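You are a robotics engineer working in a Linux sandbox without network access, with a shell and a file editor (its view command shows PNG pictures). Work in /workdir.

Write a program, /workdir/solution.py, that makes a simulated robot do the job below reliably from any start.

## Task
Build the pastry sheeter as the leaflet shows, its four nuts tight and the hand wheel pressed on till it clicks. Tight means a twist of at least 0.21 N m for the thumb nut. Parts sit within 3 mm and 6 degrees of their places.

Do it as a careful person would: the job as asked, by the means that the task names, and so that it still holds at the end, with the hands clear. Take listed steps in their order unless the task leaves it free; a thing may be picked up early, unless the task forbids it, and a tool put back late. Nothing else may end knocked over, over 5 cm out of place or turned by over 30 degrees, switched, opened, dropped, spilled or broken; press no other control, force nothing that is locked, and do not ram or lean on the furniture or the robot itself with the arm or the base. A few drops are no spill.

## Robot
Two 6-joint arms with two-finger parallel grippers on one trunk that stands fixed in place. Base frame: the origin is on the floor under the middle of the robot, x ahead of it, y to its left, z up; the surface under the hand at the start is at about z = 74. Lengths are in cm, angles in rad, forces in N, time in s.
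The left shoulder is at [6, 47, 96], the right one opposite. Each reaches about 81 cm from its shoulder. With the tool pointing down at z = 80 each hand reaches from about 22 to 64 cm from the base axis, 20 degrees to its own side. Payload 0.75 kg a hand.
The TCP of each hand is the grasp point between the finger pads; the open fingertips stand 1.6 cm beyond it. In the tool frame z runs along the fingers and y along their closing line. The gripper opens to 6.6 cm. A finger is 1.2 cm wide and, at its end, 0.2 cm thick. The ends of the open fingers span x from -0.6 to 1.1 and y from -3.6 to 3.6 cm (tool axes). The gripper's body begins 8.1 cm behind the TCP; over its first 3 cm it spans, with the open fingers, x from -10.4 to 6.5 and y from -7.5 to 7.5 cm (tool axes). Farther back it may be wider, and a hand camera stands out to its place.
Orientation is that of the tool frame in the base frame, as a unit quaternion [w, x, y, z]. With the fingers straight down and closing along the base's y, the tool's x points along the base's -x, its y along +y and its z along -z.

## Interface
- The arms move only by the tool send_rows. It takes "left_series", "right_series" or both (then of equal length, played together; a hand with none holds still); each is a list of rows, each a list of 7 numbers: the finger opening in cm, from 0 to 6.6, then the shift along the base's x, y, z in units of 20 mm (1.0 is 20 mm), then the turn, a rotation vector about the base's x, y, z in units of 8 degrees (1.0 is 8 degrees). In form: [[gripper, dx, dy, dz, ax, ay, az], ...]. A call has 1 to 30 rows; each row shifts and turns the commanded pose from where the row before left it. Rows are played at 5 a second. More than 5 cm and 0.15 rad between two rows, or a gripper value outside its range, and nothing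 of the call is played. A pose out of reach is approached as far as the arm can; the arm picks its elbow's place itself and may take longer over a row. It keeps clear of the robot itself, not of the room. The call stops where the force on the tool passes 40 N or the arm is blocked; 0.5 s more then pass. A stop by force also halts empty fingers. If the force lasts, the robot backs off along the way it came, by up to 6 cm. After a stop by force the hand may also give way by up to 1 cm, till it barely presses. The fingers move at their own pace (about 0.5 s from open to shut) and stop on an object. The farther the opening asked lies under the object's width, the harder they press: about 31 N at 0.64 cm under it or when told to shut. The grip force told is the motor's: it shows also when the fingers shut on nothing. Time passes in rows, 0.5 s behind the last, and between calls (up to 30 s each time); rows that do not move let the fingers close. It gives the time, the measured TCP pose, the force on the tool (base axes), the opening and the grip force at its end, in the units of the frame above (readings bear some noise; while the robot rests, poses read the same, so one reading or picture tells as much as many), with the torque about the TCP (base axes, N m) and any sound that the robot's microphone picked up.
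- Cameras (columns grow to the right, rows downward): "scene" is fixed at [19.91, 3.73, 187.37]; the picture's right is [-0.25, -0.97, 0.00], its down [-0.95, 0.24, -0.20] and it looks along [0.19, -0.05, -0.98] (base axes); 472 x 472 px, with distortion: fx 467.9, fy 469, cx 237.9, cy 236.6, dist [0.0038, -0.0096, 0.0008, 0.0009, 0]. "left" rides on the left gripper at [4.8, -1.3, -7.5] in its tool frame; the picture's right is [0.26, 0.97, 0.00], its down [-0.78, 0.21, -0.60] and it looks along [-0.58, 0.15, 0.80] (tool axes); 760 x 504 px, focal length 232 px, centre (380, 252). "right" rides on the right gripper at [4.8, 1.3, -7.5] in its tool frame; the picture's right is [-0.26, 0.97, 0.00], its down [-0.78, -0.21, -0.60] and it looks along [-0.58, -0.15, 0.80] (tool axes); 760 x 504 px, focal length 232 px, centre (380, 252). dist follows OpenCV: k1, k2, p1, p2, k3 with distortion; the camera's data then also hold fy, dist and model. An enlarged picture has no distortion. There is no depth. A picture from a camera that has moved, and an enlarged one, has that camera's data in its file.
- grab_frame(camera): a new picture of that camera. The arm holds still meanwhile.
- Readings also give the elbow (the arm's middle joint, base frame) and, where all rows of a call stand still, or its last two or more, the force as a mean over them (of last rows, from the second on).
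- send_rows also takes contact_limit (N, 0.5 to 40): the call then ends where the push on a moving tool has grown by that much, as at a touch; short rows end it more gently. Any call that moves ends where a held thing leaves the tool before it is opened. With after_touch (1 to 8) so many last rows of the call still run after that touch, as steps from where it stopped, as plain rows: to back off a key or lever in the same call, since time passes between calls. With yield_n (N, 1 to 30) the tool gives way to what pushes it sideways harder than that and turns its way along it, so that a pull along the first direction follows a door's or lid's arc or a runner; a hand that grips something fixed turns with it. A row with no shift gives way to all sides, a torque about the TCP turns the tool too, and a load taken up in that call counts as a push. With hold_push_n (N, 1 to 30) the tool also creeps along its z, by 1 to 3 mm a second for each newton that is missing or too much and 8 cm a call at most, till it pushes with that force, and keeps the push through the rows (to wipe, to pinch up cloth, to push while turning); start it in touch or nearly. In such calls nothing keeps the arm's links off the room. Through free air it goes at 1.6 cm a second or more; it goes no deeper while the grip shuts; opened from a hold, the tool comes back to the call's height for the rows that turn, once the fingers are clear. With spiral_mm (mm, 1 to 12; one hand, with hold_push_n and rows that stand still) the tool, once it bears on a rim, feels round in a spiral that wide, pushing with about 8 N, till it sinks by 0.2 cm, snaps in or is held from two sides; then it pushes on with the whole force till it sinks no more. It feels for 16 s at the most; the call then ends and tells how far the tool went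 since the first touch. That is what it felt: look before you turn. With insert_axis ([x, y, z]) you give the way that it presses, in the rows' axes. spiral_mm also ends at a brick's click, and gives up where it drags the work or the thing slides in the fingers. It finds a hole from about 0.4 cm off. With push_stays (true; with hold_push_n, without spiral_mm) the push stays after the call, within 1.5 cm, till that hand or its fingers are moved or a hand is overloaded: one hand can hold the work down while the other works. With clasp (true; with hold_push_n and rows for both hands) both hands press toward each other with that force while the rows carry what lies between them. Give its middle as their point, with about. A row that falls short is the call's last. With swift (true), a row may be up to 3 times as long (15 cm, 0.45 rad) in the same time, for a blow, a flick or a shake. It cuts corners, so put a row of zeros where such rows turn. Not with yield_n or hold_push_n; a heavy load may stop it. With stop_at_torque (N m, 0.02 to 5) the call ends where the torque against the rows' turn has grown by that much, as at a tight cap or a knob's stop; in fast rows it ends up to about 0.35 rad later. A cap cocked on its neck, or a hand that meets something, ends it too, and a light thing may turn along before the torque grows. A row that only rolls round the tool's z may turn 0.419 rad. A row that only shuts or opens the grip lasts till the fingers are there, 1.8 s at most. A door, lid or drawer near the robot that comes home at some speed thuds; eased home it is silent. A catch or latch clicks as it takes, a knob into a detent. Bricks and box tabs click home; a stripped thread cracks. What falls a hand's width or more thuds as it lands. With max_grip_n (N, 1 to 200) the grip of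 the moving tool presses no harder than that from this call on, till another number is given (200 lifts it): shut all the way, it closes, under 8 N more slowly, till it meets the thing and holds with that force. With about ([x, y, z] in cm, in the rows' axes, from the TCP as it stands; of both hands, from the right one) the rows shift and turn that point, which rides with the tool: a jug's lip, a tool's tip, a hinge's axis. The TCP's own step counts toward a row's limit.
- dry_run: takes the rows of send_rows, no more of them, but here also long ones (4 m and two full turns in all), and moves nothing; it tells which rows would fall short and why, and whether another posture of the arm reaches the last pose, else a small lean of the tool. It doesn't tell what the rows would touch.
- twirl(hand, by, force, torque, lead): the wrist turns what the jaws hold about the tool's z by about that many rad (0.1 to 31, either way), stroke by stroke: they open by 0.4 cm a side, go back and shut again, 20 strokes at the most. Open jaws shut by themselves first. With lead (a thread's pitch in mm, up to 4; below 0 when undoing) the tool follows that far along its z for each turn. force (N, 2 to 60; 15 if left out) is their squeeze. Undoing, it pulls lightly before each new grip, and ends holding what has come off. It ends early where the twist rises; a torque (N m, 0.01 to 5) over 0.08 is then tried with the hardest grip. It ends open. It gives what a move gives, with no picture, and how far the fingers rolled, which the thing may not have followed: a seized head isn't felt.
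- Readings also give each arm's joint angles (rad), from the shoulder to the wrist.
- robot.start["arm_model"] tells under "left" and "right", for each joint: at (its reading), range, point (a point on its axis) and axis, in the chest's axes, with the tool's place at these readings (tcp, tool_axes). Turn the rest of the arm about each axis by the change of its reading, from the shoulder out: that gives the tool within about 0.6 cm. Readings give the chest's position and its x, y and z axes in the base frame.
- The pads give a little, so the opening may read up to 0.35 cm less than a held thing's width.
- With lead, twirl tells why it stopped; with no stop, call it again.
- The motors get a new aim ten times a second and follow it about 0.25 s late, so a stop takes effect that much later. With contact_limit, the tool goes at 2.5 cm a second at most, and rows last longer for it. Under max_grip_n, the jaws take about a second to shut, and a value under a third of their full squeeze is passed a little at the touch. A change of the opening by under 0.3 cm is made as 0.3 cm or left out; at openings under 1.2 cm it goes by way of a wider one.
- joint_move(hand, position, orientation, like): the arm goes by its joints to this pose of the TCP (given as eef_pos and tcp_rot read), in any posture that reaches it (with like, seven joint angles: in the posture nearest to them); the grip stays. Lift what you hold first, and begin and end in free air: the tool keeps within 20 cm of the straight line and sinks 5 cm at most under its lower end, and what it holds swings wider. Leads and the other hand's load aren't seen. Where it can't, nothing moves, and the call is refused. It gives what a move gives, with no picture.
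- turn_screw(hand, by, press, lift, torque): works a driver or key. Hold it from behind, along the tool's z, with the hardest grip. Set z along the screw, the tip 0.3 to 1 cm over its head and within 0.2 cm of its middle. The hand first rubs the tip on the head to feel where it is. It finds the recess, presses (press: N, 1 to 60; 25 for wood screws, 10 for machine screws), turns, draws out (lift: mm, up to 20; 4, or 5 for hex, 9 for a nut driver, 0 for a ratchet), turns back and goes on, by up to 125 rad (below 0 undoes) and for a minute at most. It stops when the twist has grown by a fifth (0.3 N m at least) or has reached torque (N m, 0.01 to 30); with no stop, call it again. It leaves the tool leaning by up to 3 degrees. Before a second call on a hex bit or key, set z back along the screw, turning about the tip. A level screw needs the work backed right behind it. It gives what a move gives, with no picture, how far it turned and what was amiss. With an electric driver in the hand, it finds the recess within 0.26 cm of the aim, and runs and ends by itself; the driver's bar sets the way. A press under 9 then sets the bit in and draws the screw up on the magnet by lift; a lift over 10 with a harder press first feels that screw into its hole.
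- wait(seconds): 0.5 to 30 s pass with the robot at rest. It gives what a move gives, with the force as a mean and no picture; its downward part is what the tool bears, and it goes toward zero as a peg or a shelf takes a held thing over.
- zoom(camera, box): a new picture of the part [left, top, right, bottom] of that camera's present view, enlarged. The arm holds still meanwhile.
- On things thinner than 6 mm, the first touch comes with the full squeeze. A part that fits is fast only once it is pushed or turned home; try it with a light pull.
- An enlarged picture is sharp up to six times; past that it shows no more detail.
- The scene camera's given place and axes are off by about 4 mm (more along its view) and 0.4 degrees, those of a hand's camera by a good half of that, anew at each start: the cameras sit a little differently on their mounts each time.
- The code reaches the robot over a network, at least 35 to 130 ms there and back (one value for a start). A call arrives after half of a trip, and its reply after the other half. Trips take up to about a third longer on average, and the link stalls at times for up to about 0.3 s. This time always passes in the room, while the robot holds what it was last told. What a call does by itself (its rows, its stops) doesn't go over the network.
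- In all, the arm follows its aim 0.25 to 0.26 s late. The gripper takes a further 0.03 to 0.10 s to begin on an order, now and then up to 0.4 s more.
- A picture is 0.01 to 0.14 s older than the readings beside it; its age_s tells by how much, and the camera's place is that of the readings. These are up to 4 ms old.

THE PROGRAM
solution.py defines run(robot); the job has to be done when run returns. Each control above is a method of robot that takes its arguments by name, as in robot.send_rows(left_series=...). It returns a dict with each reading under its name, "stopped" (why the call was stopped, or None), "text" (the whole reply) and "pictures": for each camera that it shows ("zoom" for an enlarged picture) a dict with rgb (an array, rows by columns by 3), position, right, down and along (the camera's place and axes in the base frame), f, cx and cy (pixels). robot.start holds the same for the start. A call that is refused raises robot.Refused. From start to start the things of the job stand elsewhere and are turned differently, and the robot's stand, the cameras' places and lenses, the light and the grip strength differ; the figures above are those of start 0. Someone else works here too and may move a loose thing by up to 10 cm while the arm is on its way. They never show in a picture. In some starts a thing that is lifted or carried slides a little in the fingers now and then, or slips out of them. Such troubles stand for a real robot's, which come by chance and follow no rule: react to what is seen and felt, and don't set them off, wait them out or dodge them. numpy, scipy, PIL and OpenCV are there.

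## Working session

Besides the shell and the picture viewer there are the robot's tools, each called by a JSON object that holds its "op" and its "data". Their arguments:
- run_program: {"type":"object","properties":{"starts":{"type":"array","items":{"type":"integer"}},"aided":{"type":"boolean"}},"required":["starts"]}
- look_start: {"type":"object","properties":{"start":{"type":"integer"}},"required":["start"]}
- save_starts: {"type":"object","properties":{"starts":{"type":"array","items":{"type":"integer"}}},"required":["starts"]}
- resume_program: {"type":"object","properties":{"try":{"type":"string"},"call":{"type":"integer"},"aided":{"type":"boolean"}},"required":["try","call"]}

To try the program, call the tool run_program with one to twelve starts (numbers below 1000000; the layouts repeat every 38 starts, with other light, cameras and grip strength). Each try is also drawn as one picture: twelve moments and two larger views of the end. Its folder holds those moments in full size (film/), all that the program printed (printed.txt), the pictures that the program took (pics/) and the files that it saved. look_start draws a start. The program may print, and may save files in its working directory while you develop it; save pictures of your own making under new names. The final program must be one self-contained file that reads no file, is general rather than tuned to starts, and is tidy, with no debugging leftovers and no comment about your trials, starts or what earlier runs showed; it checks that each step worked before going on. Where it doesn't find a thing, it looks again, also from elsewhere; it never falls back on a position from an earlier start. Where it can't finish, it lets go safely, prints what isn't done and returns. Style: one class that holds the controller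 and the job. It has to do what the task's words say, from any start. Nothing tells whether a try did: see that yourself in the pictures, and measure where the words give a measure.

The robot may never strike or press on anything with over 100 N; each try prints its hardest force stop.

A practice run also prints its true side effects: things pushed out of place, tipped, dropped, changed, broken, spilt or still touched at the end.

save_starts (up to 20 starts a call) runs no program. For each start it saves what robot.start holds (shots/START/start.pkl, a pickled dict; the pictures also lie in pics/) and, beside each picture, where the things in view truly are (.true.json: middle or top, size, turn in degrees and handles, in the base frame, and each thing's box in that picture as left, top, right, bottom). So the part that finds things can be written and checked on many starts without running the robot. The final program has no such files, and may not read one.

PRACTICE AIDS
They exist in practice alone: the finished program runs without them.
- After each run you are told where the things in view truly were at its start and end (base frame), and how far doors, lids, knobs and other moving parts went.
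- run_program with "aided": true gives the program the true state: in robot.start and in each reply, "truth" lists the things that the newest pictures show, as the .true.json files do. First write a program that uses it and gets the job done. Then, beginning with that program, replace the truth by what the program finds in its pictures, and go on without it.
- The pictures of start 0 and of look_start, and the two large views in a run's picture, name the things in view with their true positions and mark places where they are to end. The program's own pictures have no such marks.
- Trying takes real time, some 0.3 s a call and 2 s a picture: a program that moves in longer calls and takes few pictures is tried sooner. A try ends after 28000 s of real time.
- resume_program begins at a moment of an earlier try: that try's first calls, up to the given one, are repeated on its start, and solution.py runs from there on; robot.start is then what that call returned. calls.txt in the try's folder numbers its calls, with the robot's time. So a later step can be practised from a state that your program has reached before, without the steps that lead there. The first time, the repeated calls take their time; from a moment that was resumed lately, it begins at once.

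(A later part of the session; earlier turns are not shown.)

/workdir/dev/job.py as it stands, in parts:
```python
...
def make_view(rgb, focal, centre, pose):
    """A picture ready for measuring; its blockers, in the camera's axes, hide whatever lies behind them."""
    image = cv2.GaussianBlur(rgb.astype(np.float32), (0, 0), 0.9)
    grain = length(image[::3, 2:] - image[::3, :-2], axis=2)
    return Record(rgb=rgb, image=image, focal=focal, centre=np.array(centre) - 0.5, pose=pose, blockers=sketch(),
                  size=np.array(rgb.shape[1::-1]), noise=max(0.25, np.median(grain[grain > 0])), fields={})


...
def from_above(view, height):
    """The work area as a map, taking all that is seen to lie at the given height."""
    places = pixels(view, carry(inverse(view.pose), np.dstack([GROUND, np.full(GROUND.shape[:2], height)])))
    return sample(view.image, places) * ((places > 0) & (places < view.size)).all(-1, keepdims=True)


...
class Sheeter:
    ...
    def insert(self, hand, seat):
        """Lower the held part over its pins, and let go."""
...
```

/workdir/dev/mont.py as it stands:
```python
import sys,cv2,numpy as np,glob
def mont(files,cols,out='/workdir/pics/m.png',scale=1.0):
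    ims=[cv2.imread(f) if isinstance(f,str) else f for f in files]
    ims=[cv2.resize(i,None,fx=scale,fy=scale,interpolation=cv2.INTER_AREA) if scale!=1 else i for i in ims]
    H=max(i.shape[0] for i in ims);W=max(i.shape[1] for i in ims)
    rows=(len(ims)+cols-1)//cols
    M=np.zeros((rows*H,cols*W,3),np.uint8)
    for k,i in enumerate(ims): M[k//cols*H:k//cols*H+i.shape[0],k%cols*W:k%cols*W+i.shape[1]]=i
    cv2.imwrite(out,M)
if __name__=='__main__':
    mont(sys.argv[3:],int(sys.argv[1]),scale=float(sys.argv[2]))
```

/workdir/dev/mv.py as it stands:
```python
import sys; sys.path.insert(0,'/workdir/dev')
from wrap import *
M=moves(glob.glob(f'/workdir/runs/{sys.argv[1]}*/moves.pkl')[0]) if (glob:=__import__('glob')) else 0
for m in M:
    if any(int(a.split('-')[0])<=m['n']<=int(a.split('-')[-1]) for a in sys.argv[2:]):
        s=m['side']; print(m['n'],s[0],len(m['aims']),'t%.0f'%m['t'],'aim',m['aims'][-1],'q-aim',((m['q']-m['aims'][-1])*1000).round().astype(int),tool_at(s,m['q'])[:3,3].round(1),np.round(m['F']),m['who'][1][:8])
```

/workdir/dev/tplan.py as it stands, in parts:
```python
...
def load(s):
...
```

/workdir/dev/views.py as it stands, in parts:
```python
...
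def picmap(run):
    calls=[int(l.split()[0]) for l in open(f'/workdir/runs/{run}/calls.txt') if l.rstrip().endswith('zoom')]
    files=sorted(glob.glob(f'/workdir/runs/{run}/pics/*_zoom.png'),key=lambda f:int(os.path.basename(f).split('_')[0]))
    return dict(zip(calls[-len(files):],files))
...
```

```bash
cd /workdir; for s in 7 0 8; do grep 'SCREW\|plan thumb' runs/036_start$s/log.txt | awk '/plan/{if(n){print n " strokes: " first; print p2; print p1}; n=0; next} {n++; if(n==1) first=substr($0,1,70); p2=p1; p1=$0} END{if(n){print n " strokes: " first; print p2; print p1}}' | cut -c1-190; done; sed -n '/^ *99[1-9] \|^ *100[0-9] /p' runs/036_start7/log.txt | cut -c1-140; python3 dev/mv.py 036_start7 1002-1005
```

```text
7 strokes:     619 SCREW l lean 0 arc 5.8 left 7.7 -> 5.8 peak 0.02 w2.68 | 10 4 
    695 SCREW l lean 0 arc 5.8 left 1.9 -> 5.8 peak 0.03 w2.62 | 6 9 9 8 5 7 7 9 8 8 10 8 8 7 8 7 6 7 8 7
    712 SCREW l lean 0 arc 5.8 left 0.3 -> 3.2 peak 0.32 w2.62 | 11 4 4 6 7 7 7 7 10 31 35 39
18 strokes:     753 SCREW l lean 30 arc 2.7 left 6.9 -> 2.7 peak 0.01 w2.62 | -16 
    953 SCREW l lean 30 arc 2.7 left 0.3 -> 0.3 peak 0.26 w2.60 | 31 26 12
    962 SCREW l lean 30 arc 2.7 left 0.1 -> 0.1 peak 0.30 w2.64 | 42
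7 strokes:     1030 SCREW r lean 0 arc 5.5 left 7.3 -> 5.5 peak 0.03 w2.64 | 4 9 
    1097 SCREW r lean 0 arc 5.5 left 2.9 -> 5.5 peak 0.03 w2.60 | 8 9 7 6 8 3 8 8 5 5 3 6 2 7 1 5 5 6 9
    1119 SCREW r lean 0 arc 5.5 left 2.2 -> 4.5 peak 0.31 w2.62 | -1 9 6 8 8 8 9 9 5 2 10 7 14 6 38
18 strokes:     1156 SCREW r lean 30 arc 2.3 left 7.4 -> 2.3 peak 0.00 w2.64 | -14
    1325 SCREW r lean 30 arc 2.3 left 0.4 -> 2.3 peak 0.26 w2.70 | -12 -9 -8 -3 36 40 26 17 10 25 45 39 33
    1333 SCREW r lean 30 arc 2.3 left 0.0 -> 0.2 peak 0.30 w2.70 | 35 18
21 strokes:     521 SCREW r lean 30 arc 2.5 left 7.7 -> 2.5 peak 0.00 w2.68 | -11 
    775 SCREW r lean 30 arc 2.5 left -0.0 -> 2.5 peak 0.22 w2.68 | 6 4 17 12 -4 25 29 16 9 1 18 33 20 14 4 8 36 28 18 17 5 36 42
    788 SCREW r lean 30 arc 2.5 left -0.0 -> 0.6 peak 0.25 w2.60 | 12 0 29 42 28 9
7 strokes:     872 SCREW r lean 0 arc 5.7 left 4.8 -> 5.7 peak 0.03 w2.68 | 8 9 1
    946 SCREW r lean 0 arc 5.7 left 1.9 -> 5.7 peak 0.03 w2.64 | 9 4 6 3 6 6 8 4 7 6 8 11 9 5 6 6 9 6 7 4
    965 SCREW r lean 0 arc 5.7 left 1.3 -> 3.8 peak 0.42 w2.64 | 6 10 9 7 8 10 11 12 9 9 8 22 33 50
7 strokes:     1028 SCREW l lean 0 arc 5.5 left 7.1 -> 5.5 peak 0.00 w2.64 | 7 7 
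    1112 SCREW l lean 0 arc 5.5 left 0.9 -> 5.5 peak 0.04 w2.68 | 5 4 10 7 6 4 11 4 10 9 7 4 6 5 4 7 9 7 5
    1134 SCREW l lean 0 arc 5.5 left -0.0 -> 4.9 peak 0.34 w2.64 | 7 4 8 5 6 7 6 9 9 11 6 8 8 7 13 30 41
7 strokes:     666 SCREW r lean 0 arc 5.8 left 7.1 -> 5.8 peak 0.05 w2.63 | 8 8 8
    760 SCREW r lean 0 arc 5.8 left 1.0 -> 5.8 peak 0.02 w2.61 | 5 2 3 8 2 7 6 10 5 6 9 9 8 8 9 5 6 8 1 3
    780 SCREW r lean 0 arc 5.8 left -0.0 -> 3.3 peak 0.41 w2.63 | 4 7 2 4 7 7 2 3 9 22 33 34 48
7 strokes:     825 SCREW r lean 0 arc 5.8 left 7.1 -> 5.8 peak 0.06 w2.63 | 2 6 1
    914 SCREW r lean 0 arc 5.8 left 1.4 -> 5.8 peak 0.04 w2.61 | 8 10 10 -0 4 -0 6 2 5 2 -0 5 11 9 8 9 10 5 5 6
    933 SCREW r lean 0 arc 5.8 left 0.0 -> 3.5 peak 0.37 w2.63 | 1 1 13 7 6 7 12 7 5 11 26 32 44
    991 SEEK [-0.7 -0.1 -5.6] [ 0.2 -0.1 -0.1]
    994 check_seated thumb nut sc 0.58 n 83 mm[ 0.2  1.2 -0.2] deg[ 1.8  0.5 -0. ]
    1002 settle 4 mm[ 0.9 -0.6 -3.5] deg[0.  0.4 0.2]
    1003 settle 1 mm[0.  0.7 1.9] deg[-0.   0.1 -0.1]
    1004 shut 2.68
1005 m46 RECOVER [4.14, 2.66]
    1007 slide [ 1.3  1.3 14. ] F[-24. -24.  -8.] d59.3
1002 r 2 t1588 aim [ 0.82  0.84  0.7  -0.06  1.56 -2.71] q-aim [  4  27 -12  -6   0   7] [45.9 -6.  91.7] [ 4.  5. -0.] slide
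1003 r 4 t1589 aim [ 0.82  0.86  0.76 -0.06  1.5  -2.71] q-aim [-1  3 10  0 -6  0] [45.8 -6.2 89.3] [6. 8. 4.] slide
1004 r 2 t1590 aim [ 0.82  0.86  0.76 -0.06  1.49 -2.72] q-aim [0 4 3 1 0 1] [45.8 -6.1 89.3] [8. 9. 5.] set_jaws
1005 r 10 t1593 aim [ 0.82  0.84  0.75 -0.06  1.5  -1.61] q-aim [   1   39  -11   -4   16 -303] [45.8 -6.1 89.3] [-1. -3. -2.] swing
```

```bash
cd /workdir; python3 dev/mv.py 036_start8 452-456; python3 dev/mv.py 036_start8 476-480;  python3 dev/mv.py 036_start7 297-301; grep -A1 'survey' runs/036_start8/log.txt | sed -n '4,8p' | cut -c1-200;  grep 'survey' runs/036_start0/log.txt | tail -1; python3 - <<'EOF'
import sys; sys.path.insert(0,'/workdir/dev')
from wrap import *
v=make_view(*pickle.load(open('/workdir/runs/036_start0/scene.pkl','rb')))
im=from_above(v,75.0).clip(0,255).astype(np.uint8)[::-1,::-1,::-1]; cv2.imwrite('/workdir/pics/m.png',cv2.resize(im[40:,50:500],None,fx=2,fy=2))
EOF
```

```text
452 r 2 t636 aim [0.36 0.62 1.9  0.04 1.22 0.13] q-aim [ 0  0  5 -1 14  1] [ 32.  -36.3  76.1] [-12.  -4.   6.] slide
453 r 2 t637 aim [0.36 0.62 1.9  0.05 1.22 0.13] q-aim [ 2  1  7 -3  8  2] [ 32.  -36.3  76.1] [-11.  -4.   9.] set_jaws
454 r 4 t638 aim [0.36 0.51 1.92 0.04 1.31 0.13] q-aim [  0  37 -11  -1  -4   2] [ 32.2 -36.2  79.1] [ 13.   5. -10.] slide
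456 r 7 t642 aim [0.36 0.18 1.75 0.04 1.79 0.15] q-aim [  1  64  43   0 -68   0] [ 32.3 -36.1  94. ] [5. 2. 2.] travel
476 r 2 t662 aim [ 0.41  0.24  2.32 -0.07  0.53 -0.01] q-aim [ 1  3 -5 -4  6  2] [ 34.2 -35.5  78.7] [4. 1. 7.] slide
477 r 3 t664 aim [ 0.41  0.29  2.33 -0.08  0.48 -0.  ] q-aim [ 1  2 -3  5 -2 -1] [ 34.2 -35.3  77.2] [4. 2. 6.] slide
478 r 2 t665 aim [ 0.41  0.3   2.32 -0.08  0.46 -0.  ] q-aim [-1  1  3 13 -1 -1] [ 34.3 -35.4  76.7] [-2.  0.  6.] slide
479 r 2 t666 aim [ 0.41  0.31  2.32 -0.08  0.45 -0.  ] q-aim [  2   0   2 -12   2   7] [ 34.4 -35.6  76.8] [-0. -0.  6.] set_jaws
480 r 4 t668 aim [ 0.41  0.18  2.3  -0.07  0.57 -0.02] q-aim [  4  32  15 -11  -6  17] [ 34.2 -35.6  79.6] [2. 1. 1.] slide
297 l 3 t429 aim [-0.86  0.58  1.82  0.29  1.18  0.4 ] q-aim [ 2  2  4 -1  4  3] [32.1 25.1 78. ] [-4.  5.  5.] slide
298 l 2 t430 aim [-0.85  0.59  1.81  0.29  1.17  0.39] q-aim [-3  2 11  2  3 -8] [32.1 25.1 77.5] [-8.  6.  7.] slide
299 l 2 t431 aim [-0.85  0.59  1.81  0.29  1.17  0.39] q-aim [-2  2 10 -1  3  0] [32.1 25.1 77.5] [-10.  11.   6.] set_jaws
300 l 4 t433 aim [-0.85  0.48  1.8   0.28  1.24  0.41] q-aim [-3 38 15  0 -9 -7] [32.1 24.8 80.7] [ 1. -0. -9.] slide
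301 l 6 t433 aim [-0.86  0.39  1.79  0.27  1.34  0.44] q-aim [   1  126   34   10 -105  -30] [32.1 24.8 80.8] [-0.  2. -1.] slide
468 m12 survey brpl(40,-31) hawh(54,-37) thnu(24,-4) thnu(25,-12) thnu(46,14) thnu(55,12) whbl(34,-35)
470 m12 plan white block 1s cost 9.8 right +0.0/+0 via [27.  1. 74.] table
--
492 m13 survey brpl(40,-31) hawh(54,-37) thnu(24,-4) thnu(25,-12) thnu(46,14) thnu(55,12) whbl(34,-36)
494 m13 plan white block 1s cost 9.8 right +0.0/-0 via [27.  1. 74.] table
1209 m64 survey hawh(54,-30) thnu(70,-15)?2
```

View /workdir/pics/m.png

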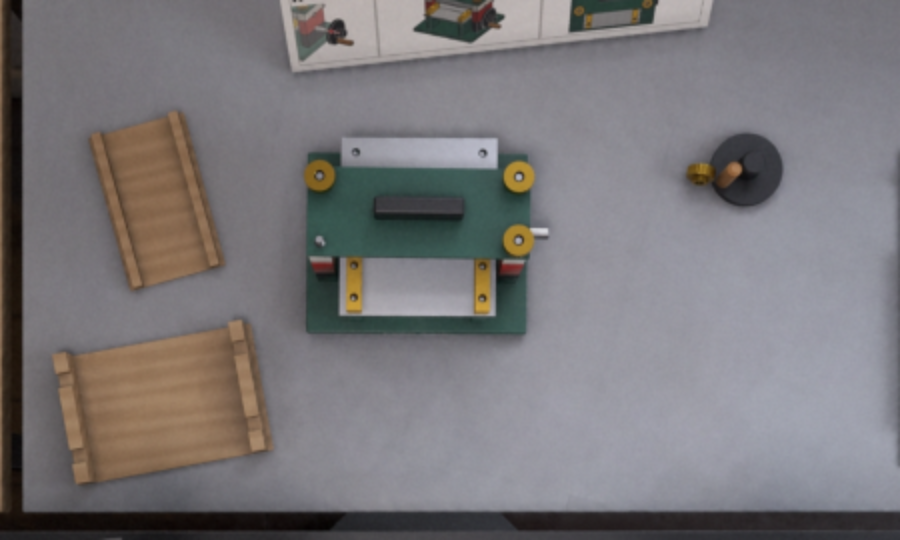

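```bash
cd /workdir; cat > /tmp/t.py <<'EOF'
import sys; sys.path.insert(0,'/workdir/dev')
from views import *
from mont import mont
P=picmap('036_start7'); ks=[k for k in P if 1376<k<1393]; print(ks)
mont([P[k] for k in ks[:3]]+[P[[k for k in P if k>1300][0]]],2,scale=.9)
EOF
python3 /tmp/t.py; tail -14 runs/036_start7/log.txt | cut -c1-120
```

```text
[1380, 1381, 1389]
1376 m73 plan hand wheel 0s cost 5.2 left +0.1/+30 
    1380 sight_base base sc 0.44 n 143 mm[-1.5 -1.2  0.1] deg[-0. -0.  0.]
    1381 feel hand whee sc 0.51 n 171 mm[ 0.2  0.  -0. ] deg[-0.2 -0.4 -0.3]
    1382 slide [-1.6  0.1 -0.2] F[-14.   4.   8.] d43.8
    1384 settle 2 mm[-0.2  0.7  0. ] deg[0.  0.2 0.2]
    1385 slide [1.5 3.3 0. ] F[-17.   9.   7.] d44.0
   STOP 1386 send_rows stopped in row 2 (left hand): it sank and bears again, or is held from two sides; the commanded p
    1386 SEEK [-1.5 -9.5 -1.5] [0.3 1.5 1.5]
   STOP 1387 send_rows stopped in row 2 (left hand): it sank and bears again, or is held from two sides; the commanded p
   HEARD 1387 heard: snap
    1387 SEEK [ -1.8 -13.3   2. ] [1.5 0.1 2.3]
    1388 slide [-0.3 -1.9  1.4] F[ 18.  -8. -20.] d43.6
    1389 feel hand whee sc 0.52 n 171 mm[-0.9 -0.2  1.1] deg[ 0.4  2.7 -0.3]
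1393 m76 DONE cpu 118
```

View /workdir/pics/m.png

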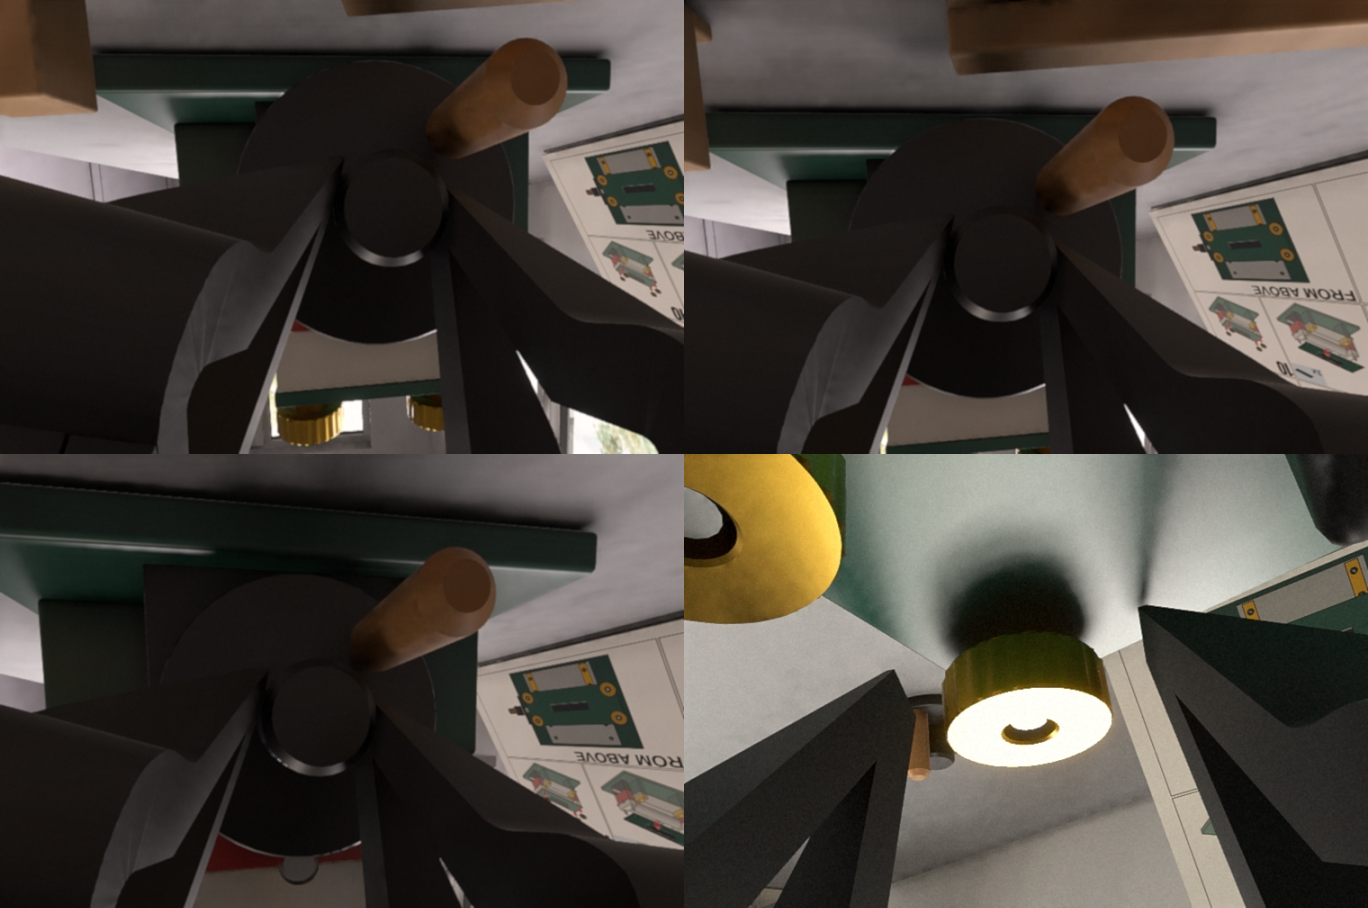

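```bash
cd /workdir; ls; ls src dev; wc -l src/*.py; cat mk.sh; cat solution.py
```

```text
dev
mk.sh
pics
runs
shots
solution.py
src
start0
dev:
Ts.pkl
__pycache__
armfit.py
ba.py
calib.py
diag.py
diag2.py
diag3.py
ev.sh
exp.py
fitall.py
fits.pkl
gm.py
job.py
kin.py
lg.sh
main_flow.py
maps.py
meas.py
meas2.py
mock.py
models.py
mont.py
mv.py
nutlib.py
parts.py
probe_self.py
resume_wheel.txt
sub.py
tfind.py
tplan.py
views.py
vis.py
wfit.py
wheel
wrap.py

src:
a_geometry.py
b_sheeter.py
c_vision.py
d_planning.py
e_motion.py
f_looking.py
g_choosing.py
h_job.py
  276 src/a_geometry.py
  156 src/b_sheeter.py
  335 src/c_vision.py
  181 src/d_planning.py
  176 src/e_motion.py
  227 src/f_looking.py
   69 src/g_choosing.py
  371 src/h_job.py
 1791 total
#!/bin/sh
cat /workdir/src/[a-z]_*.py > /workdir/dev/job.py
import os; os.environ['OMP_NUM_THREADS']=os.environ['OPENBLAS_NUM_THREADS']='1'
import sys; sys.path.insert(0,'/workdir/dev')
from wrap import *
def run(robot):
    s,resumed=begin(robot)
    try:
        if not resumed:
            s.get_ready(); save(s,'surveyed')
        if not any(p.seat for p in s.parts): s.persist(s.fetch_ahead)
        s.assemble()
        save(s,'end'); s.log('DONE cpu %.0f'%time.process_time())
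    except Exception: traceback.print_exc(file=sys.stdout); s.log('FAILED cpu %.0f'%time.process_time())
```

```bash
cd /workdir; cat src/a_geometry.py src/b_sheeter.py
```

```text
"""Builds the pastry sheeter with both arms.

Every part is an edge model that is fitted to the pictures.  The arms calibrate
themselves on the sheeter's base, and each grasp, hand-over and insertion is
chosen for reach and clearance.  Lengths are in cm, poses are 4 x 4 matrices.
"""
import heapq
import re
from functools import lru_cache
from itertools import islice, product
from types import SimpleNamespace as Record

import cv2
import numpy as np
from scipy.optimize import least_squares
from scipy.spatial import ConvexHull
from scipy.spatial.transform import Rotation

TABLE, FAR_EDGE = 74.0, 61.0
WORK_AREA = ((17.0, 79.0), (-66.0, 54.0))
UP = np.array([0.0, 0.0, 1.0])
inverse = np.linalg.inv
length = np.linalg.norm


# ---------------------------------------------------------------- poses

def frame(rotation=np.eye(3), position=(0, 0, 0)):
    pose = np.eye(4)
    pose[:3, :3], pose[:3, 3] = rotation, position
    return pose


def shift(x, y, z):
    return frame(position=(x, y, z))


def spin(axis, angle):
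    """Turn about axis 0, 1 or 2 by one angle or an array of them, in rad."""
    pose = np.tile(np.eye(4), np.shape(angle) + (1, 1))
    i, j = (axis + 1) % 3, (axis + 2) % 3
    pose[..., i, i] = pose[..., j, j] = np.cos(angle)
    pose[..., j, i], pose[..., i, j] = np.sin(angle), -np.sin(angle)
    return pose


def turn(axis, degrees):
    return spin(axis, np.radians(degrees))


def lifted(pose, height, way=UP):
    """The pose moved along a direction by one distance or an array of them."""
    moved = pose + np.zeros(np.shape(height) + (1, 1))
    moved[..., :3, 3] += np.multiply.outer(height, way)
    return moved


def carry(pose, points):
    return points @ np.swapaxes(pose[..., :3, :3], -1, -2) + pose[..., None, :3, 3]


def to_vector(pose):
    return np.r_[Rotation.from_matrix(pose[:3, :3]).as_rotvec(), pose[:3, 3]]


def to_pose(vector):
    return frame(Rotation.from_rotvec(vector[:3]).as_matrix(), vector[3:])


def apart(a, b):
    """Distance and angle (degrees) between two poses."""
    step = to_vector(inverse(a) @ b)
    return length(step[3:]), np.degrees(length(step[:3]))


def pointing_down(direction):
    """The smallest turn that makes a direction point down."""
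    axis = np.cross(direction, -UP) + (1e-9, 0, 0)
    return to_pose(np.r_[axis / length(axis) * np.arctan2(length(axis), -direction[2]), 0, 0, 0])


def upright(pose, height):
    """The level pose with the same heading, at the given height."""
    return shift(*pose[:2, 3], height) @ spin(2, np.arctan2(pose[1, 0], pose[0, 0]))


# ---------------------------------------------------------------- the arms

SHOULDER = {"left": np.array([6.0, 47.0, 96.0]), "right": np.array([6.0, -47.0, 96.0])}
JOINT_SIGNS = {"left": np.array([-1, 1, 1, -1, 1, -1]), "right": np.ones(6)}
UPPER_ARM, FOREARM, HAND_LENGTH = (5.955, 0.0, 30.0), 30.0, 19.98
JOINT_LIMITS = np.array([[-2.0, -1.2, 0.5, -2.6, 0.3, -2.95], [2.0, 1.2, 2.9, 2.6, 2.1, 2.95]])
JOINT_LEVERS = np.array([50.0, 50.0, 35.0, 20.0, 20.0, 8.0])
ARM_ERRORS = np.r_[np.radians([1.5, 1.5, 1.5, 4, 4, 4, 0.3, 0.3, 0.3]), 0.25, 0.25, 0.25]  # joints, camera mount
FULL_STRETCH = 59.2
FINGERS_DOWN = turn(1, 180)
PAD = np.array([0.25, 0.0, 0.9])
WIDEST = 6.6


def arm_frames(side, joints):
    """Poses of the elbow, the wrist and the tool."""
    q = np.moveaxis(joints, -1, 0)
    elbow = shift(*SHOULDER[side]) @ spin(2, q[0]) @ spin(1, q[1]) @ shift(*UPPER_ARM)
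    wrist = elbow @ spin(1, q[2]) @ shift(0, 0, FOREARM) @ spin(2, q[3]) @ spin(1, q[4])
    return elbow, wrist, wrist @ spin(2, q[5]) @ shift(0, 0, HAND_LENGTH)


def tool_at(side, joints):
    return arm_frames(side, joints)[2]


def joints_for(side, tool, limit=FULL_STRETCH + 0.4):
    """Joint angles for tool poses, and the stretch from shoulder to wrist that they ask for."""
    x, y, z = np.moveaxis(tool[..., :3, 3] - HAND_LENGTH * tool[..., :3, 2] - SHOULDER[side], -1, 0)
    upper, crook = length(UPPER_ARM), np.arctan2(UPPER_ARM[0], UPPER_ARM[2])
    waist, stretch = np.arctan2(y, x), np.sqrt(x * x + y * y + z * z)
    bend = np.arccos((np.clip(stretch, 5, limit) ** 2 - upper ** 2 - FOREARM ** 2) / (2 * upper * FOREARM))
    pitch = np.arctan2(np.hypot(x, y), z) - np.arctan2(FOREARM * np.sin(bend), upper + FOREARM * np.cos(bend))
    rest = spin(1, -pitch - bend) @ spin(2, -waist) @ tool
    joints = (waist, pitch - crook, bend + crook, np.arctan2(rest[..., 1, 2], rest[..., 0, 2]),
              np.arccos(np.clip(rest[..., 2, 2], -1, 1)), np.arctan2(rest[..., 2, 1], -rest[..., 2, 0]))
    return np.stack(joints, -1), stretch


def joint_play(side, joints, load):
    """Middle and half width of the band in which a joint's command may lie without moving it."""
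    places = [pose[:3, 3] - SHOULDER[side] for pose in arm_frames(side, joints)]
    elbow, wrist, tool = (p[0] * np.cos(joints[0]) + p[1] * np.sin(joints[0]) for p in places)
    on_shoulder = 0.30 * elbow + 0.25 * wrist + (0.09 + 0.5 * load) * tool
    on_elbow = 0.14 * (wrist - elbow) + (0.05 + 0.5 * load) * (tool - elbow)
    middle = np.array([0, -on_shoulder, -on_elbow, 0, 0, 0])
    half = np.array([2.8, 8 + 0.5 * abs(on_shoulder), 4.5 + 0.6 * abs(on_elbow), 3.5, 4.5, 2.5])
    return middle / 1000, half / 1000


# ---------------------------------------------------------------- shapes

def sketch(**fields):
    """A shape: visible edges (points, tangents, radii, weights) and convex solids (planes, corners, dots)."""
    empty = dict(points=(0, 3), tangents=(0, 3), radii=(0,), weights=(0,),
                 planes=(0, 10, 4), bounds=(0, 4), corners=(0, 3), dots=(0, 3))
    return Record(**{name: np.asarray(fields.get(name, np.zeros(size)), float) for name, size in empty.items()})


def join(*shapes):
    return Record(**{name: np.concatenate([vars(s)[name] for s in shapes]) for name in vars(sketch())})


def moved(shape, pose):
    rotation = pose[:3, :3].T
    normals = shape.planes[..., :3] @ rotation
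    offsets = shape.planes[..., 3:] - normals @ pose[:3, 3:]
    return sketch(points=carry(pose, shape.points), tangents=shape.tangents @ rotation, radii=shape.radii,
                  weights=shape.weights, planes=np.concatenate([normals, offsets], -1),
                  bounds=np.c_[carry(pose, shape.bounds[:, :3]), shape.bounds[:, 3]],
                  corners=carry(pose, shape.corners), dots=carry(pose, shape.dots))


def line(a, b, radius=0.0, weight=1.0):
    """A straight edge; with a radius, one outline of the cylinder round it."""
    a, b = np.asarray(a, float), np.asarray(b, float)
    size = length(b - a)
    count = int(size / (0.2 + size / 100)) + 1
    return sketch(points=a + np.outer((np.arange(count) + 0.5) / count, b - a), radii=[radius] * count,
                  tangents=[(b - a) / size] * count, weights=[weight] * count)


def ring(centre, axis, radius, arc=(0, 360), weight=1.0):
    count = int(max(18, radius * 30) * (arc[1] - arc[0]) / 360)
    turns = turn(axis, arc[0] + (np.arange(count) + 0.5) / count * (arc[1] - arc[0]))
    return sketch(points=centre + radius * turns[:, :3, (axis + 1) % 3], tangents=turns[:, :3, (axis + 2) % 3],
                  radii=[0] * count, weights=[weight] * count)


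def solid(first, second):
    """The convex body between two polygons with the same number of corners."""
    corners = np.r_[first, second].astype(float)
    planes = ConvexHull(corners).equations
    planes = planes[np.unique(planes.round(4) + 0.0, axis=0, return_index=True)[1]]
    ends = zip(np.r_[first, first, second], np.r_[second, np.roll(first, 1, 0), np.roll(second, 1, 0)])
    dots = np.concatenate([np.linspace(a, b, int(length(b - a) / 0.9) + 2) for a, b in ends])
    middle = corners.mean(0)
    return sketch(planes=[np.resize(planes, (10, 4))], corners=np.resize(corners, (16, 3)),
                  dots=np.unique(dots, axis=0), bounds=[np.r_[middle, length(corners - middle, axis=1).max()]])


def rectangle(xs, ys, z):
    return np.array([(xs[0], ys[0], z), (xs[1], ys[0], z), (xs[1], ys[1], z), (xs[0], ys[1], z)])


def slab(xs, ys, zs):
    return solid(rectangle(xs, ys, zs[0]), rectangle(xs, ys, zs[1]))


def box(xs, ys, zs):
    low, high = rectangle(xs, ys, zs[0]), rectangle(xs, ys, zs[1])
    ends = zip(np.r_[low, low, high], np.r_[high, np.roll(low, 1, 0), np.roll(high, 1, 0)])
    return join(solid(low, high), *(line(a, b) for a, b in ends))


def rod(centre, axis, radius, span, rims=(None, None), weight=1.0):
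    """A cylinder; rims gives the radii of the rings seen at its ends (0: none, None: its own)."""
    ends = [np.array(centre, float) + along * np.eye(3)[axis] for along in span]
    octagon = radius * turn(axis, np.arange(8) * 45)[:, :3, (axis + 1) % 3]
    rings = [ring(end, axis, rim or radius, weight=weight) for end, rim in zip(ends, rims) if rim != 0]
    outlines = [line(*ends, sign * radius, weight) for sign in (1, -1)]
    return join(solid(ends[0] + octagon, ends[1] + octagon), *rings, *outlines)


def drilled(size, holes, radius):
    x, y, z = size
    return join(box((-x / 2, x / 2), (-y / 2, y / 2), (0, z)),
                *(ring((*hole, level), 2, radius) for hole in holes for level in (0, z)))


def bearing_block(height, grooves):
    shape = drilled((8.0, 2.0, height), [(2.8, 0), (-2.8, 0)], 0.48)
    for level in grooves:
        cut = (np.abs(shape.points[:, 0]) < 0.65) & (np.abs(shape.points[:, 2] - level) < 0.1)
        shape.weights[cut] = 0
        arc = (90, 270) if level else (-90, 90)
        shape = join(shape, *(ring((0, y, level), 1, 0.625, arc, 2) for y in (1, -1)),
                     *(line((x, -1, level), (x, 1, level)) for x in (0.625, -0.625)))
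    return shape


def roller(stub):
    extension = [rod((0, 0, 0), 0, 0.6, (9.8, stub), (0, None), 4)] if stub > 9.8 else []
    return join(rod((0, 0, 0), 0, 2.0, (-7.5, 7.5)), rod((0, 0, 0), 0, 0.6, (-9.8, -7.5), (None, 0), 2),
                rod((0, 0, 0), 0, 0.6, (7.5, 9.8), (0, 0 if extension else None), 2), *extension)


@lru_cache
def gripper(opening):
    half = opening / 2
    pieces = [slab((-2.8, 2.5), (-7.6, 7.6), (-10.3, -7.4)), slab((4.0, 6.4), (-2.4, 2.4), (-9.2, -6.9)),
              slab((-7.5, 2.0), (-2.0, 2.0), (-14.0, -11.0)), slab((-3.5, 3.5), (-3.5, 3.5), (-23.0, -14.0)),
              solid(*(np.array([(-10.5, y, -9.4), (-6.0, y, -11.0), (-7.5, y, -14.0), (-11.4, y, -12.3)])
                      for y in (-2.3, 2.3)))]
    for sign in (1, -1):
        root = sign * (half + 0.35), sign * (half + 2.75)
        tip = rectangle((-0.4, 0.9), (sign * half, sign * (half + 0.22)), 1.6)
        pieces += [solid(tip, rectangle((-2.4, 2.6), root, -4.0)), slab((-2.8, 2.8), root, (-7.4, -4.0))]
    return join(*pieces)


def depth_outside(points, planes):
    """How far each point lies outside the nearest of the solids."""
    flat = planes.transpose(1, 0, 2).reshape(-1, 4).astype(np.float32)
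    heights = flat[:, :3] @ points.T.astype(np.float32) + flat[:, 3:]
    return heights.reshape(10, len(planes), -1).max(0).min(0)


def off_the_robot(points):
    """How far points lie outside the zone that the robot keeps free round its platform and its shoulders."""
    x, y, z = np.moveaxis(points, -1, 0)
    return np.minimum(np.maximum(x - 18.5, z - 84.4), np.maximum(np.hypot(x - 6, np.abs(y) - 47) - 9.8, z - 104))


def clearance(shape, poses, world, care=3.0):
    """The gap between the shape at each pose and the world's solids, the table or the robot, at most care."""
    dots = carry(poses, shape.dots)
    gaps = np.minimum(np.minimum(dots[..., 2] - TABLE, off_the_robot(dots)), care)
    low, high = dots.min((0, 1)) - care, dots.max((0, 1)) + care
    middles, radii = world.bounds[:, :3], world.bounds[:, 3]
    near = length(middles - np.clip(middles, low, high), axis=1) < radii
    if near.any():
        inside = dots[..., 2] < world.corners[:, 2].max() + care
        gaps[inside] = np.minimum(gaps[inside], depth_outside(dots[inside], world.planes[near]))
    gaps = gaps.min(1)
    others = world.dots[((world.dots > low) & (world.dots < high)).all(1)][::2]
    if len(others):
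        local = carry(inverse(poses), others).reshape(-1, 3)
        gaps = np.minimum(gaps, depth_outside(local, shape.planes).reshape(len(poses), -1).min(1))
    return gaps


# ---------------------------------------------------------------- the sheeter

PLATE, SUPPORT_TOP, THREAD_FOOT, POST_TOP = 1.3, 6.9, 12.9, 14.25
THREAD_LENGTH, PITCH = 0.7, 0.125
FINE_LEANS = range(-50, 51, 5)
POSTS = list(product((8.8, -8.8), (2.8, -2.8)))


def sheeter_base():
    """The base; its feed side, with the long pegs, is towards -y and its hand wheel towards +x."""
    pieces = [box((-10.95, 10.95), (-8.95, 8.95), (0, PLATE))]
    for x, y in POSTS:
        pieces += [rod((x, y, 0), 2, 0.395, (PLATE, POST_TOP - 0.1), (0, 0)), ring((x, y, POST_TOP), 2, 0.29)]
    for x, (y, top) in product((6.0, -6.0), ((-5.5, 8.7), (5.5, 7.3))):
        pieces.append(box((x - 0.67, x + 0.67), (y - 2.47, y + 2.47), (PLATE, SUPPORT_TOP - 0.03)))
        for peg in (y - 1.5, y + 1.5):
            pieces += [rod((x, peg, 0), 2, 0.29, (SUPPORT_TOP, top - 0.1), (0, 0), 2),
                       ring((x, peg, top), 2, 0.22, weight=2)]
    return join(*pieces)


def hand_wheel():
    return join(rod((0, 0, 0), 2, 3.6, (0, 0.78)), ring((0, 0, 0), 2, 0.63),
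                rod((0, 0, 0), 2, 1.2, (0.78, 2.8), (None, 0)), ring((0, 0, 3.0), 2, 1.0),
                rod((2.7, 0, 0), 2, 0.7, (0.78, 4.8), (None, 0), 2), ring((2.7, 0, 5.1), 2, 0.4))


def grasps(points, width, yaws=(0, 180), leans=range(-50, 51, 10), heft=0.1, stance=np.eye(4), final=True):
    """Tool poses in a part's frame that put the pads on the points, leaning about the closing line.

    The points are those of the part lying in the given stance.  Only a final grasp serves to mount it.
    """
    return [Record(pose=inverse(stance) @ shift(*point) @ turn(2, yaw) @ turn(1, lean) @ FINGERS_DOWN @ shift(*-PAD),
                   width=width, cost=heft * point[0] ** 2, square=None, final=final, sink=0.0)
            for point, yaw, lean in product(points, yaws, leans)]


def fingertip_level(tool, opening):
    return carry(tool, gripper(opening).corners[-64:])[:, 2].min()


def askew(holds, tilts=range(-24, 25, 8), yaws=range(-28, 29, 14)):
    """Grasps that meet a part at an angle.  They reach farther, but only serve to bring it nearer."""
    turned = []
    for grasp, tilt, yaw in product(holds, tilts, yaws):
        pad, degrees = carry(grasp.pose, PAD[None])[0], np.hypot(tilt, yaw)
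        slant = to_pose(np.r_[np.radians(tilt) * np.cross(grasp.pose[:3, 1], UP), pad])
        pose, width = slant @ turn(2, yaw) @ shift(*-pad) @ grasp.pose, round(grasp.width + degrees / 25, 1)
        rise = min(fingertip_level(grasp.pose, width), 0.3) - fingertip_level(pose, width + 1.2)
        if degrees:
            turned.append(Record(pose=lifted(pose, max(rise, 0)), width=width, square=grasp.pose, final=False,
                                 cost=grasp.cost + 2 + (tilt / 10) ** 2 + (yaw / 18) ** 2, sink=0.0))
    return turned


def lying(shape, roll):
    """The pose in which a shape rests with its middle over the origin, rolled about its length."""
    corners = carry(turn(0, roll), shape.corners[:16])
    return shift(*-corners[:, :2].mean(0), -corners[:, 2].min()) @ turn(0, roll)


def kind(name, shape, colour, holds, count=2, alike=turn(2, [0, 180]), headings=(0,), rolls=(0,), rescues=(),
         stand=None, mass=0.05):
    """A kind of part.

    alike are the turns that leave it the same, and headings those that leave only its outline the same.  Its first
    stance is the one in which it is laid out; rescues are further grasps for when it has fallen.
    """
    stances = [shift(0, 0, -stand.corners[:, 2].min())] if stand else []
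    return Record(name=name, shape=shape, colour=colour, grasps=holds, count=count, alike=alike, headings=headings,
                  stances=stances + [lying(shape, roll) for roll in rolls], rescues=list(rescues), stand=stand,
                  mass=mass)


def block_kind(colour, height, grooves):
    shape = bearing_block(height, grooves)
    points = [(x, 0, height - 1.0) for x in (-3.2, -1.6, 0, 1.6, 3.2)]
    holds = grasps(points, 2.0, leans=FINE_LEANS) + askew(grasps(points[1:4:2], 2.0))
    rescues = grasps([(x, 0, 1.3) for x in (-3, -1.6, 1.6, 3)], height, stance=lying(shape, 90), final=False)
    rescues += grasps(points, 2.0, stance=lying(shape, 180), final=False)
    return kind(colour + " block", shape, colour, holds,
                rolls=(0, 90) if len(grooves) == 2 else (0, 90, -90, 180), rescues=rescues)


def roller_kind(name, stub):
    cradle = join(*(slab((x - 0.7, x + 0.7), (-3.8, 3.8), (-3.0, 0.8)) for x in (8.4, -8.4)))
    ends = (0,) if stub > 9.8 else (0, 180)
    alike = np.array([turn(2, end) @ turn(0, roll) for end in ends for roll in range(0, 360, 10)])
    holds = grasps([(x, 0, 0.25) for x in (-3, -1.5, 0, 1.5, 3)], 4.0, heft=0.4)
    return kind(name, roller(stub), "steel", holds, 1, alike, stand=cradle, mass=0.3)


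def bed_kind():
    """A bed that lies flat on the table is pinched with the fingertips sunk down to the table."""
    holds = grasps([(x, 0, 0.35) for x in (-6, -4.5, -3, -1.5, 0, 1.5, 3, 4.5, 6)], 5.8, heft=0.25)
    holds += askew(holds, (0,), (-10, 10))
    for grasp in grasps([(x, 0, 0) for x in (-1.5, 0, 1.5)], 5.8, leans=range(-30, 31, 10), heft=0.5):
        pose = lifted(grasp.pose, 0.4 - fingertip_level(grasp.pose, 5.8))
        holds.append(Record(**{**vars(grasp), "pose": pose, "sink": 0.4, "cost": grasp.cost + 3}))
    rack = join(slab((-4.8, 4.8), (-4.5, 4.5), (-1.15, -0.7)),
                *(slab((x - 0.7, x + 0.7), (-4.5, 4.5), (-1.15, 0)) for x in (4, -4)))
    return kind("dough bed", drilled((14.8, 5.8, 0.5), list(product((6, -6), (1.5, -1.5))), 0.38), "steel", holds,
                stand=rack, mass=0.1)


def guide_kind():
    shape = drilled((5.4, 1.4, 1.8), [(1.5, 0), (-1.5, 0)], 0.38)
    ends = grasps([(0, 0, 1.2)], 5.4, (90, 270), FINE_LEANS)
    holds = grasps([(x, 0, 1.2) for x in (-2, -1, 0, 1, 2)], 1.4, leans=FINE_LEANS) + ends
    holds += askew(grasps([(0, 0, 1.2)], 1.4, leans=FINE_LEANS)) + askew(ends, (-7, 0, 7), range(-16, 17, 8))
    return kind("dough guide", shape, "yellow", holds, rolls=(0, 90),
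                rescues=grasps([(0, -0.35, 1.15)], 5.4, (90, 270), stance=lying(shape, 90)))


BASE = kind("base", sheeter_base(), "green", [], 1, turn(2, [0]), (0, 180))
BRIDGE = kind("bridge plate", join(drilled((20.0, 8.0, 0.6), POSTS, 0.48), box((-3.9, 3.9), (-0.75, 0.75), (0.6, 3.0))),
              "green", grasps([(x, 0, 1.8) for x in (-2.4, -1.2, 0, 1.2, 2.4)], 1.5, heft=0.4), 1, mass=0.2)
BED = bed_kind()
LONG_ROLLER, SHORT_ROLLER = roller_kind("long-axle roller", 12.8), roller_kind("short-axle roller", 9.8)
WHEEL = kind("hand wheel", hand_wheel(), "black", grasps([(0, 0, 2.0)], 2.35, range(0, 360, 30), range(-40, 41, 10)), 1,
             turn(2, [0]), range(0, 360, 12), mass=0.1)
BLACK, RED, WHITE = block_kind("black", 4.2, [4.2]), block_kind("red", 4.4, [0, 4.4]), block_kind("white", 2.4, [0])
GUIDE = guide_kind()
NUT = kind("thumb nut", join(rod((0, 0, 0), 2, 1.37, (0, 1.5)), ring((0, 0, 1.5), 2, 0.49, weight=2)), "yellow",
           grasps([(0, 0, 1.15)], 2.75, (0,), FINE_LEANS), 4, turn(2, np.arange(0, 360, 15)), rolls=(0, 90), mass=0.0)
KINDS = (BASE, BRIDGE, BED, LONG_ROLLER, SHORT_ROLLER, WHEEL, RED, BLACK, WHITE, GUIDE, NUT)


def seat(part, pose, entry, fall=0.0, way=UP, free=None, tilts=(0,)):
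    """A part's place on the base.

    It meets its pins entry before it and may be let go up to fall before it.  Where the arm does not reach otherwise,
    it may be set on the pins at one of the tilts, and then rights itself.
    """
    turns = part.alike if free is None else free
    slants = shift(0, 0, 0.15) @ turn(0, tilts) @ shift(0, 0, -0.15)
    return Record(kind=part, pose=pose, entry=entry, fall=fall, way=np.array(way, float),
                  poses=(pose @ slants[:, None] @ turns).reshape(-1, 4, 4), tilts=np.repeat(np.abs(tilts), len(turns)))


def block_seats(part, level):
    return [seat(part, shift(x, 0, level) @ turn(2, 90), POST_TOP - level, min(4.0, THREAD_FOOT - level - 0.6))
            for x in (8.8, -8.8)]


SEATS = [seat(BED, shift(0, 5.5, SUPPORT_TOP), 0.4, tilts=(0, -5, 5)),
         seat(BED, shift(0, -5.5, SUPPORT_TOP), 1.8, 0.6, tilts=(0, -5, 5, -10, 10)),
         *(seat(GUIDE, shift(x, -5.5, 7.4) @ turn(2, 90), 1.3, 0.3, tilts=range(-16, 17, 4)) for x in (6, -6)),
         *block_seats(BLACK, PLATE), seat(LONG_ROLLER, shift(0, 0, PLATE + 4.2), 4.0, 3.0),
         *block_seats(RED, PLATE + 4.2), seat(SHORT_ROLLER, shift(0, 0, PLATE + 8.6), 2.0, 1.0),
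         *block_seats(WHITE, PLATE + 8.6), seat(BRIDGE, shift(0, 0, PLATE + 11.0), POST_TOP - PLATE - 11.0),
         *(seat(NUT, shift(x, y, THREAD_FOOT + THREAD_LENGTH), 0.65) for x, y in POSTS),
         seat(WHEEL, shift(10.8, 0, PLATE + 4.2) @ turn(1, 90), 2.0, way=(1, 0, 0),
              free=turn(2, np.arange(0, 360, 15)))]
```

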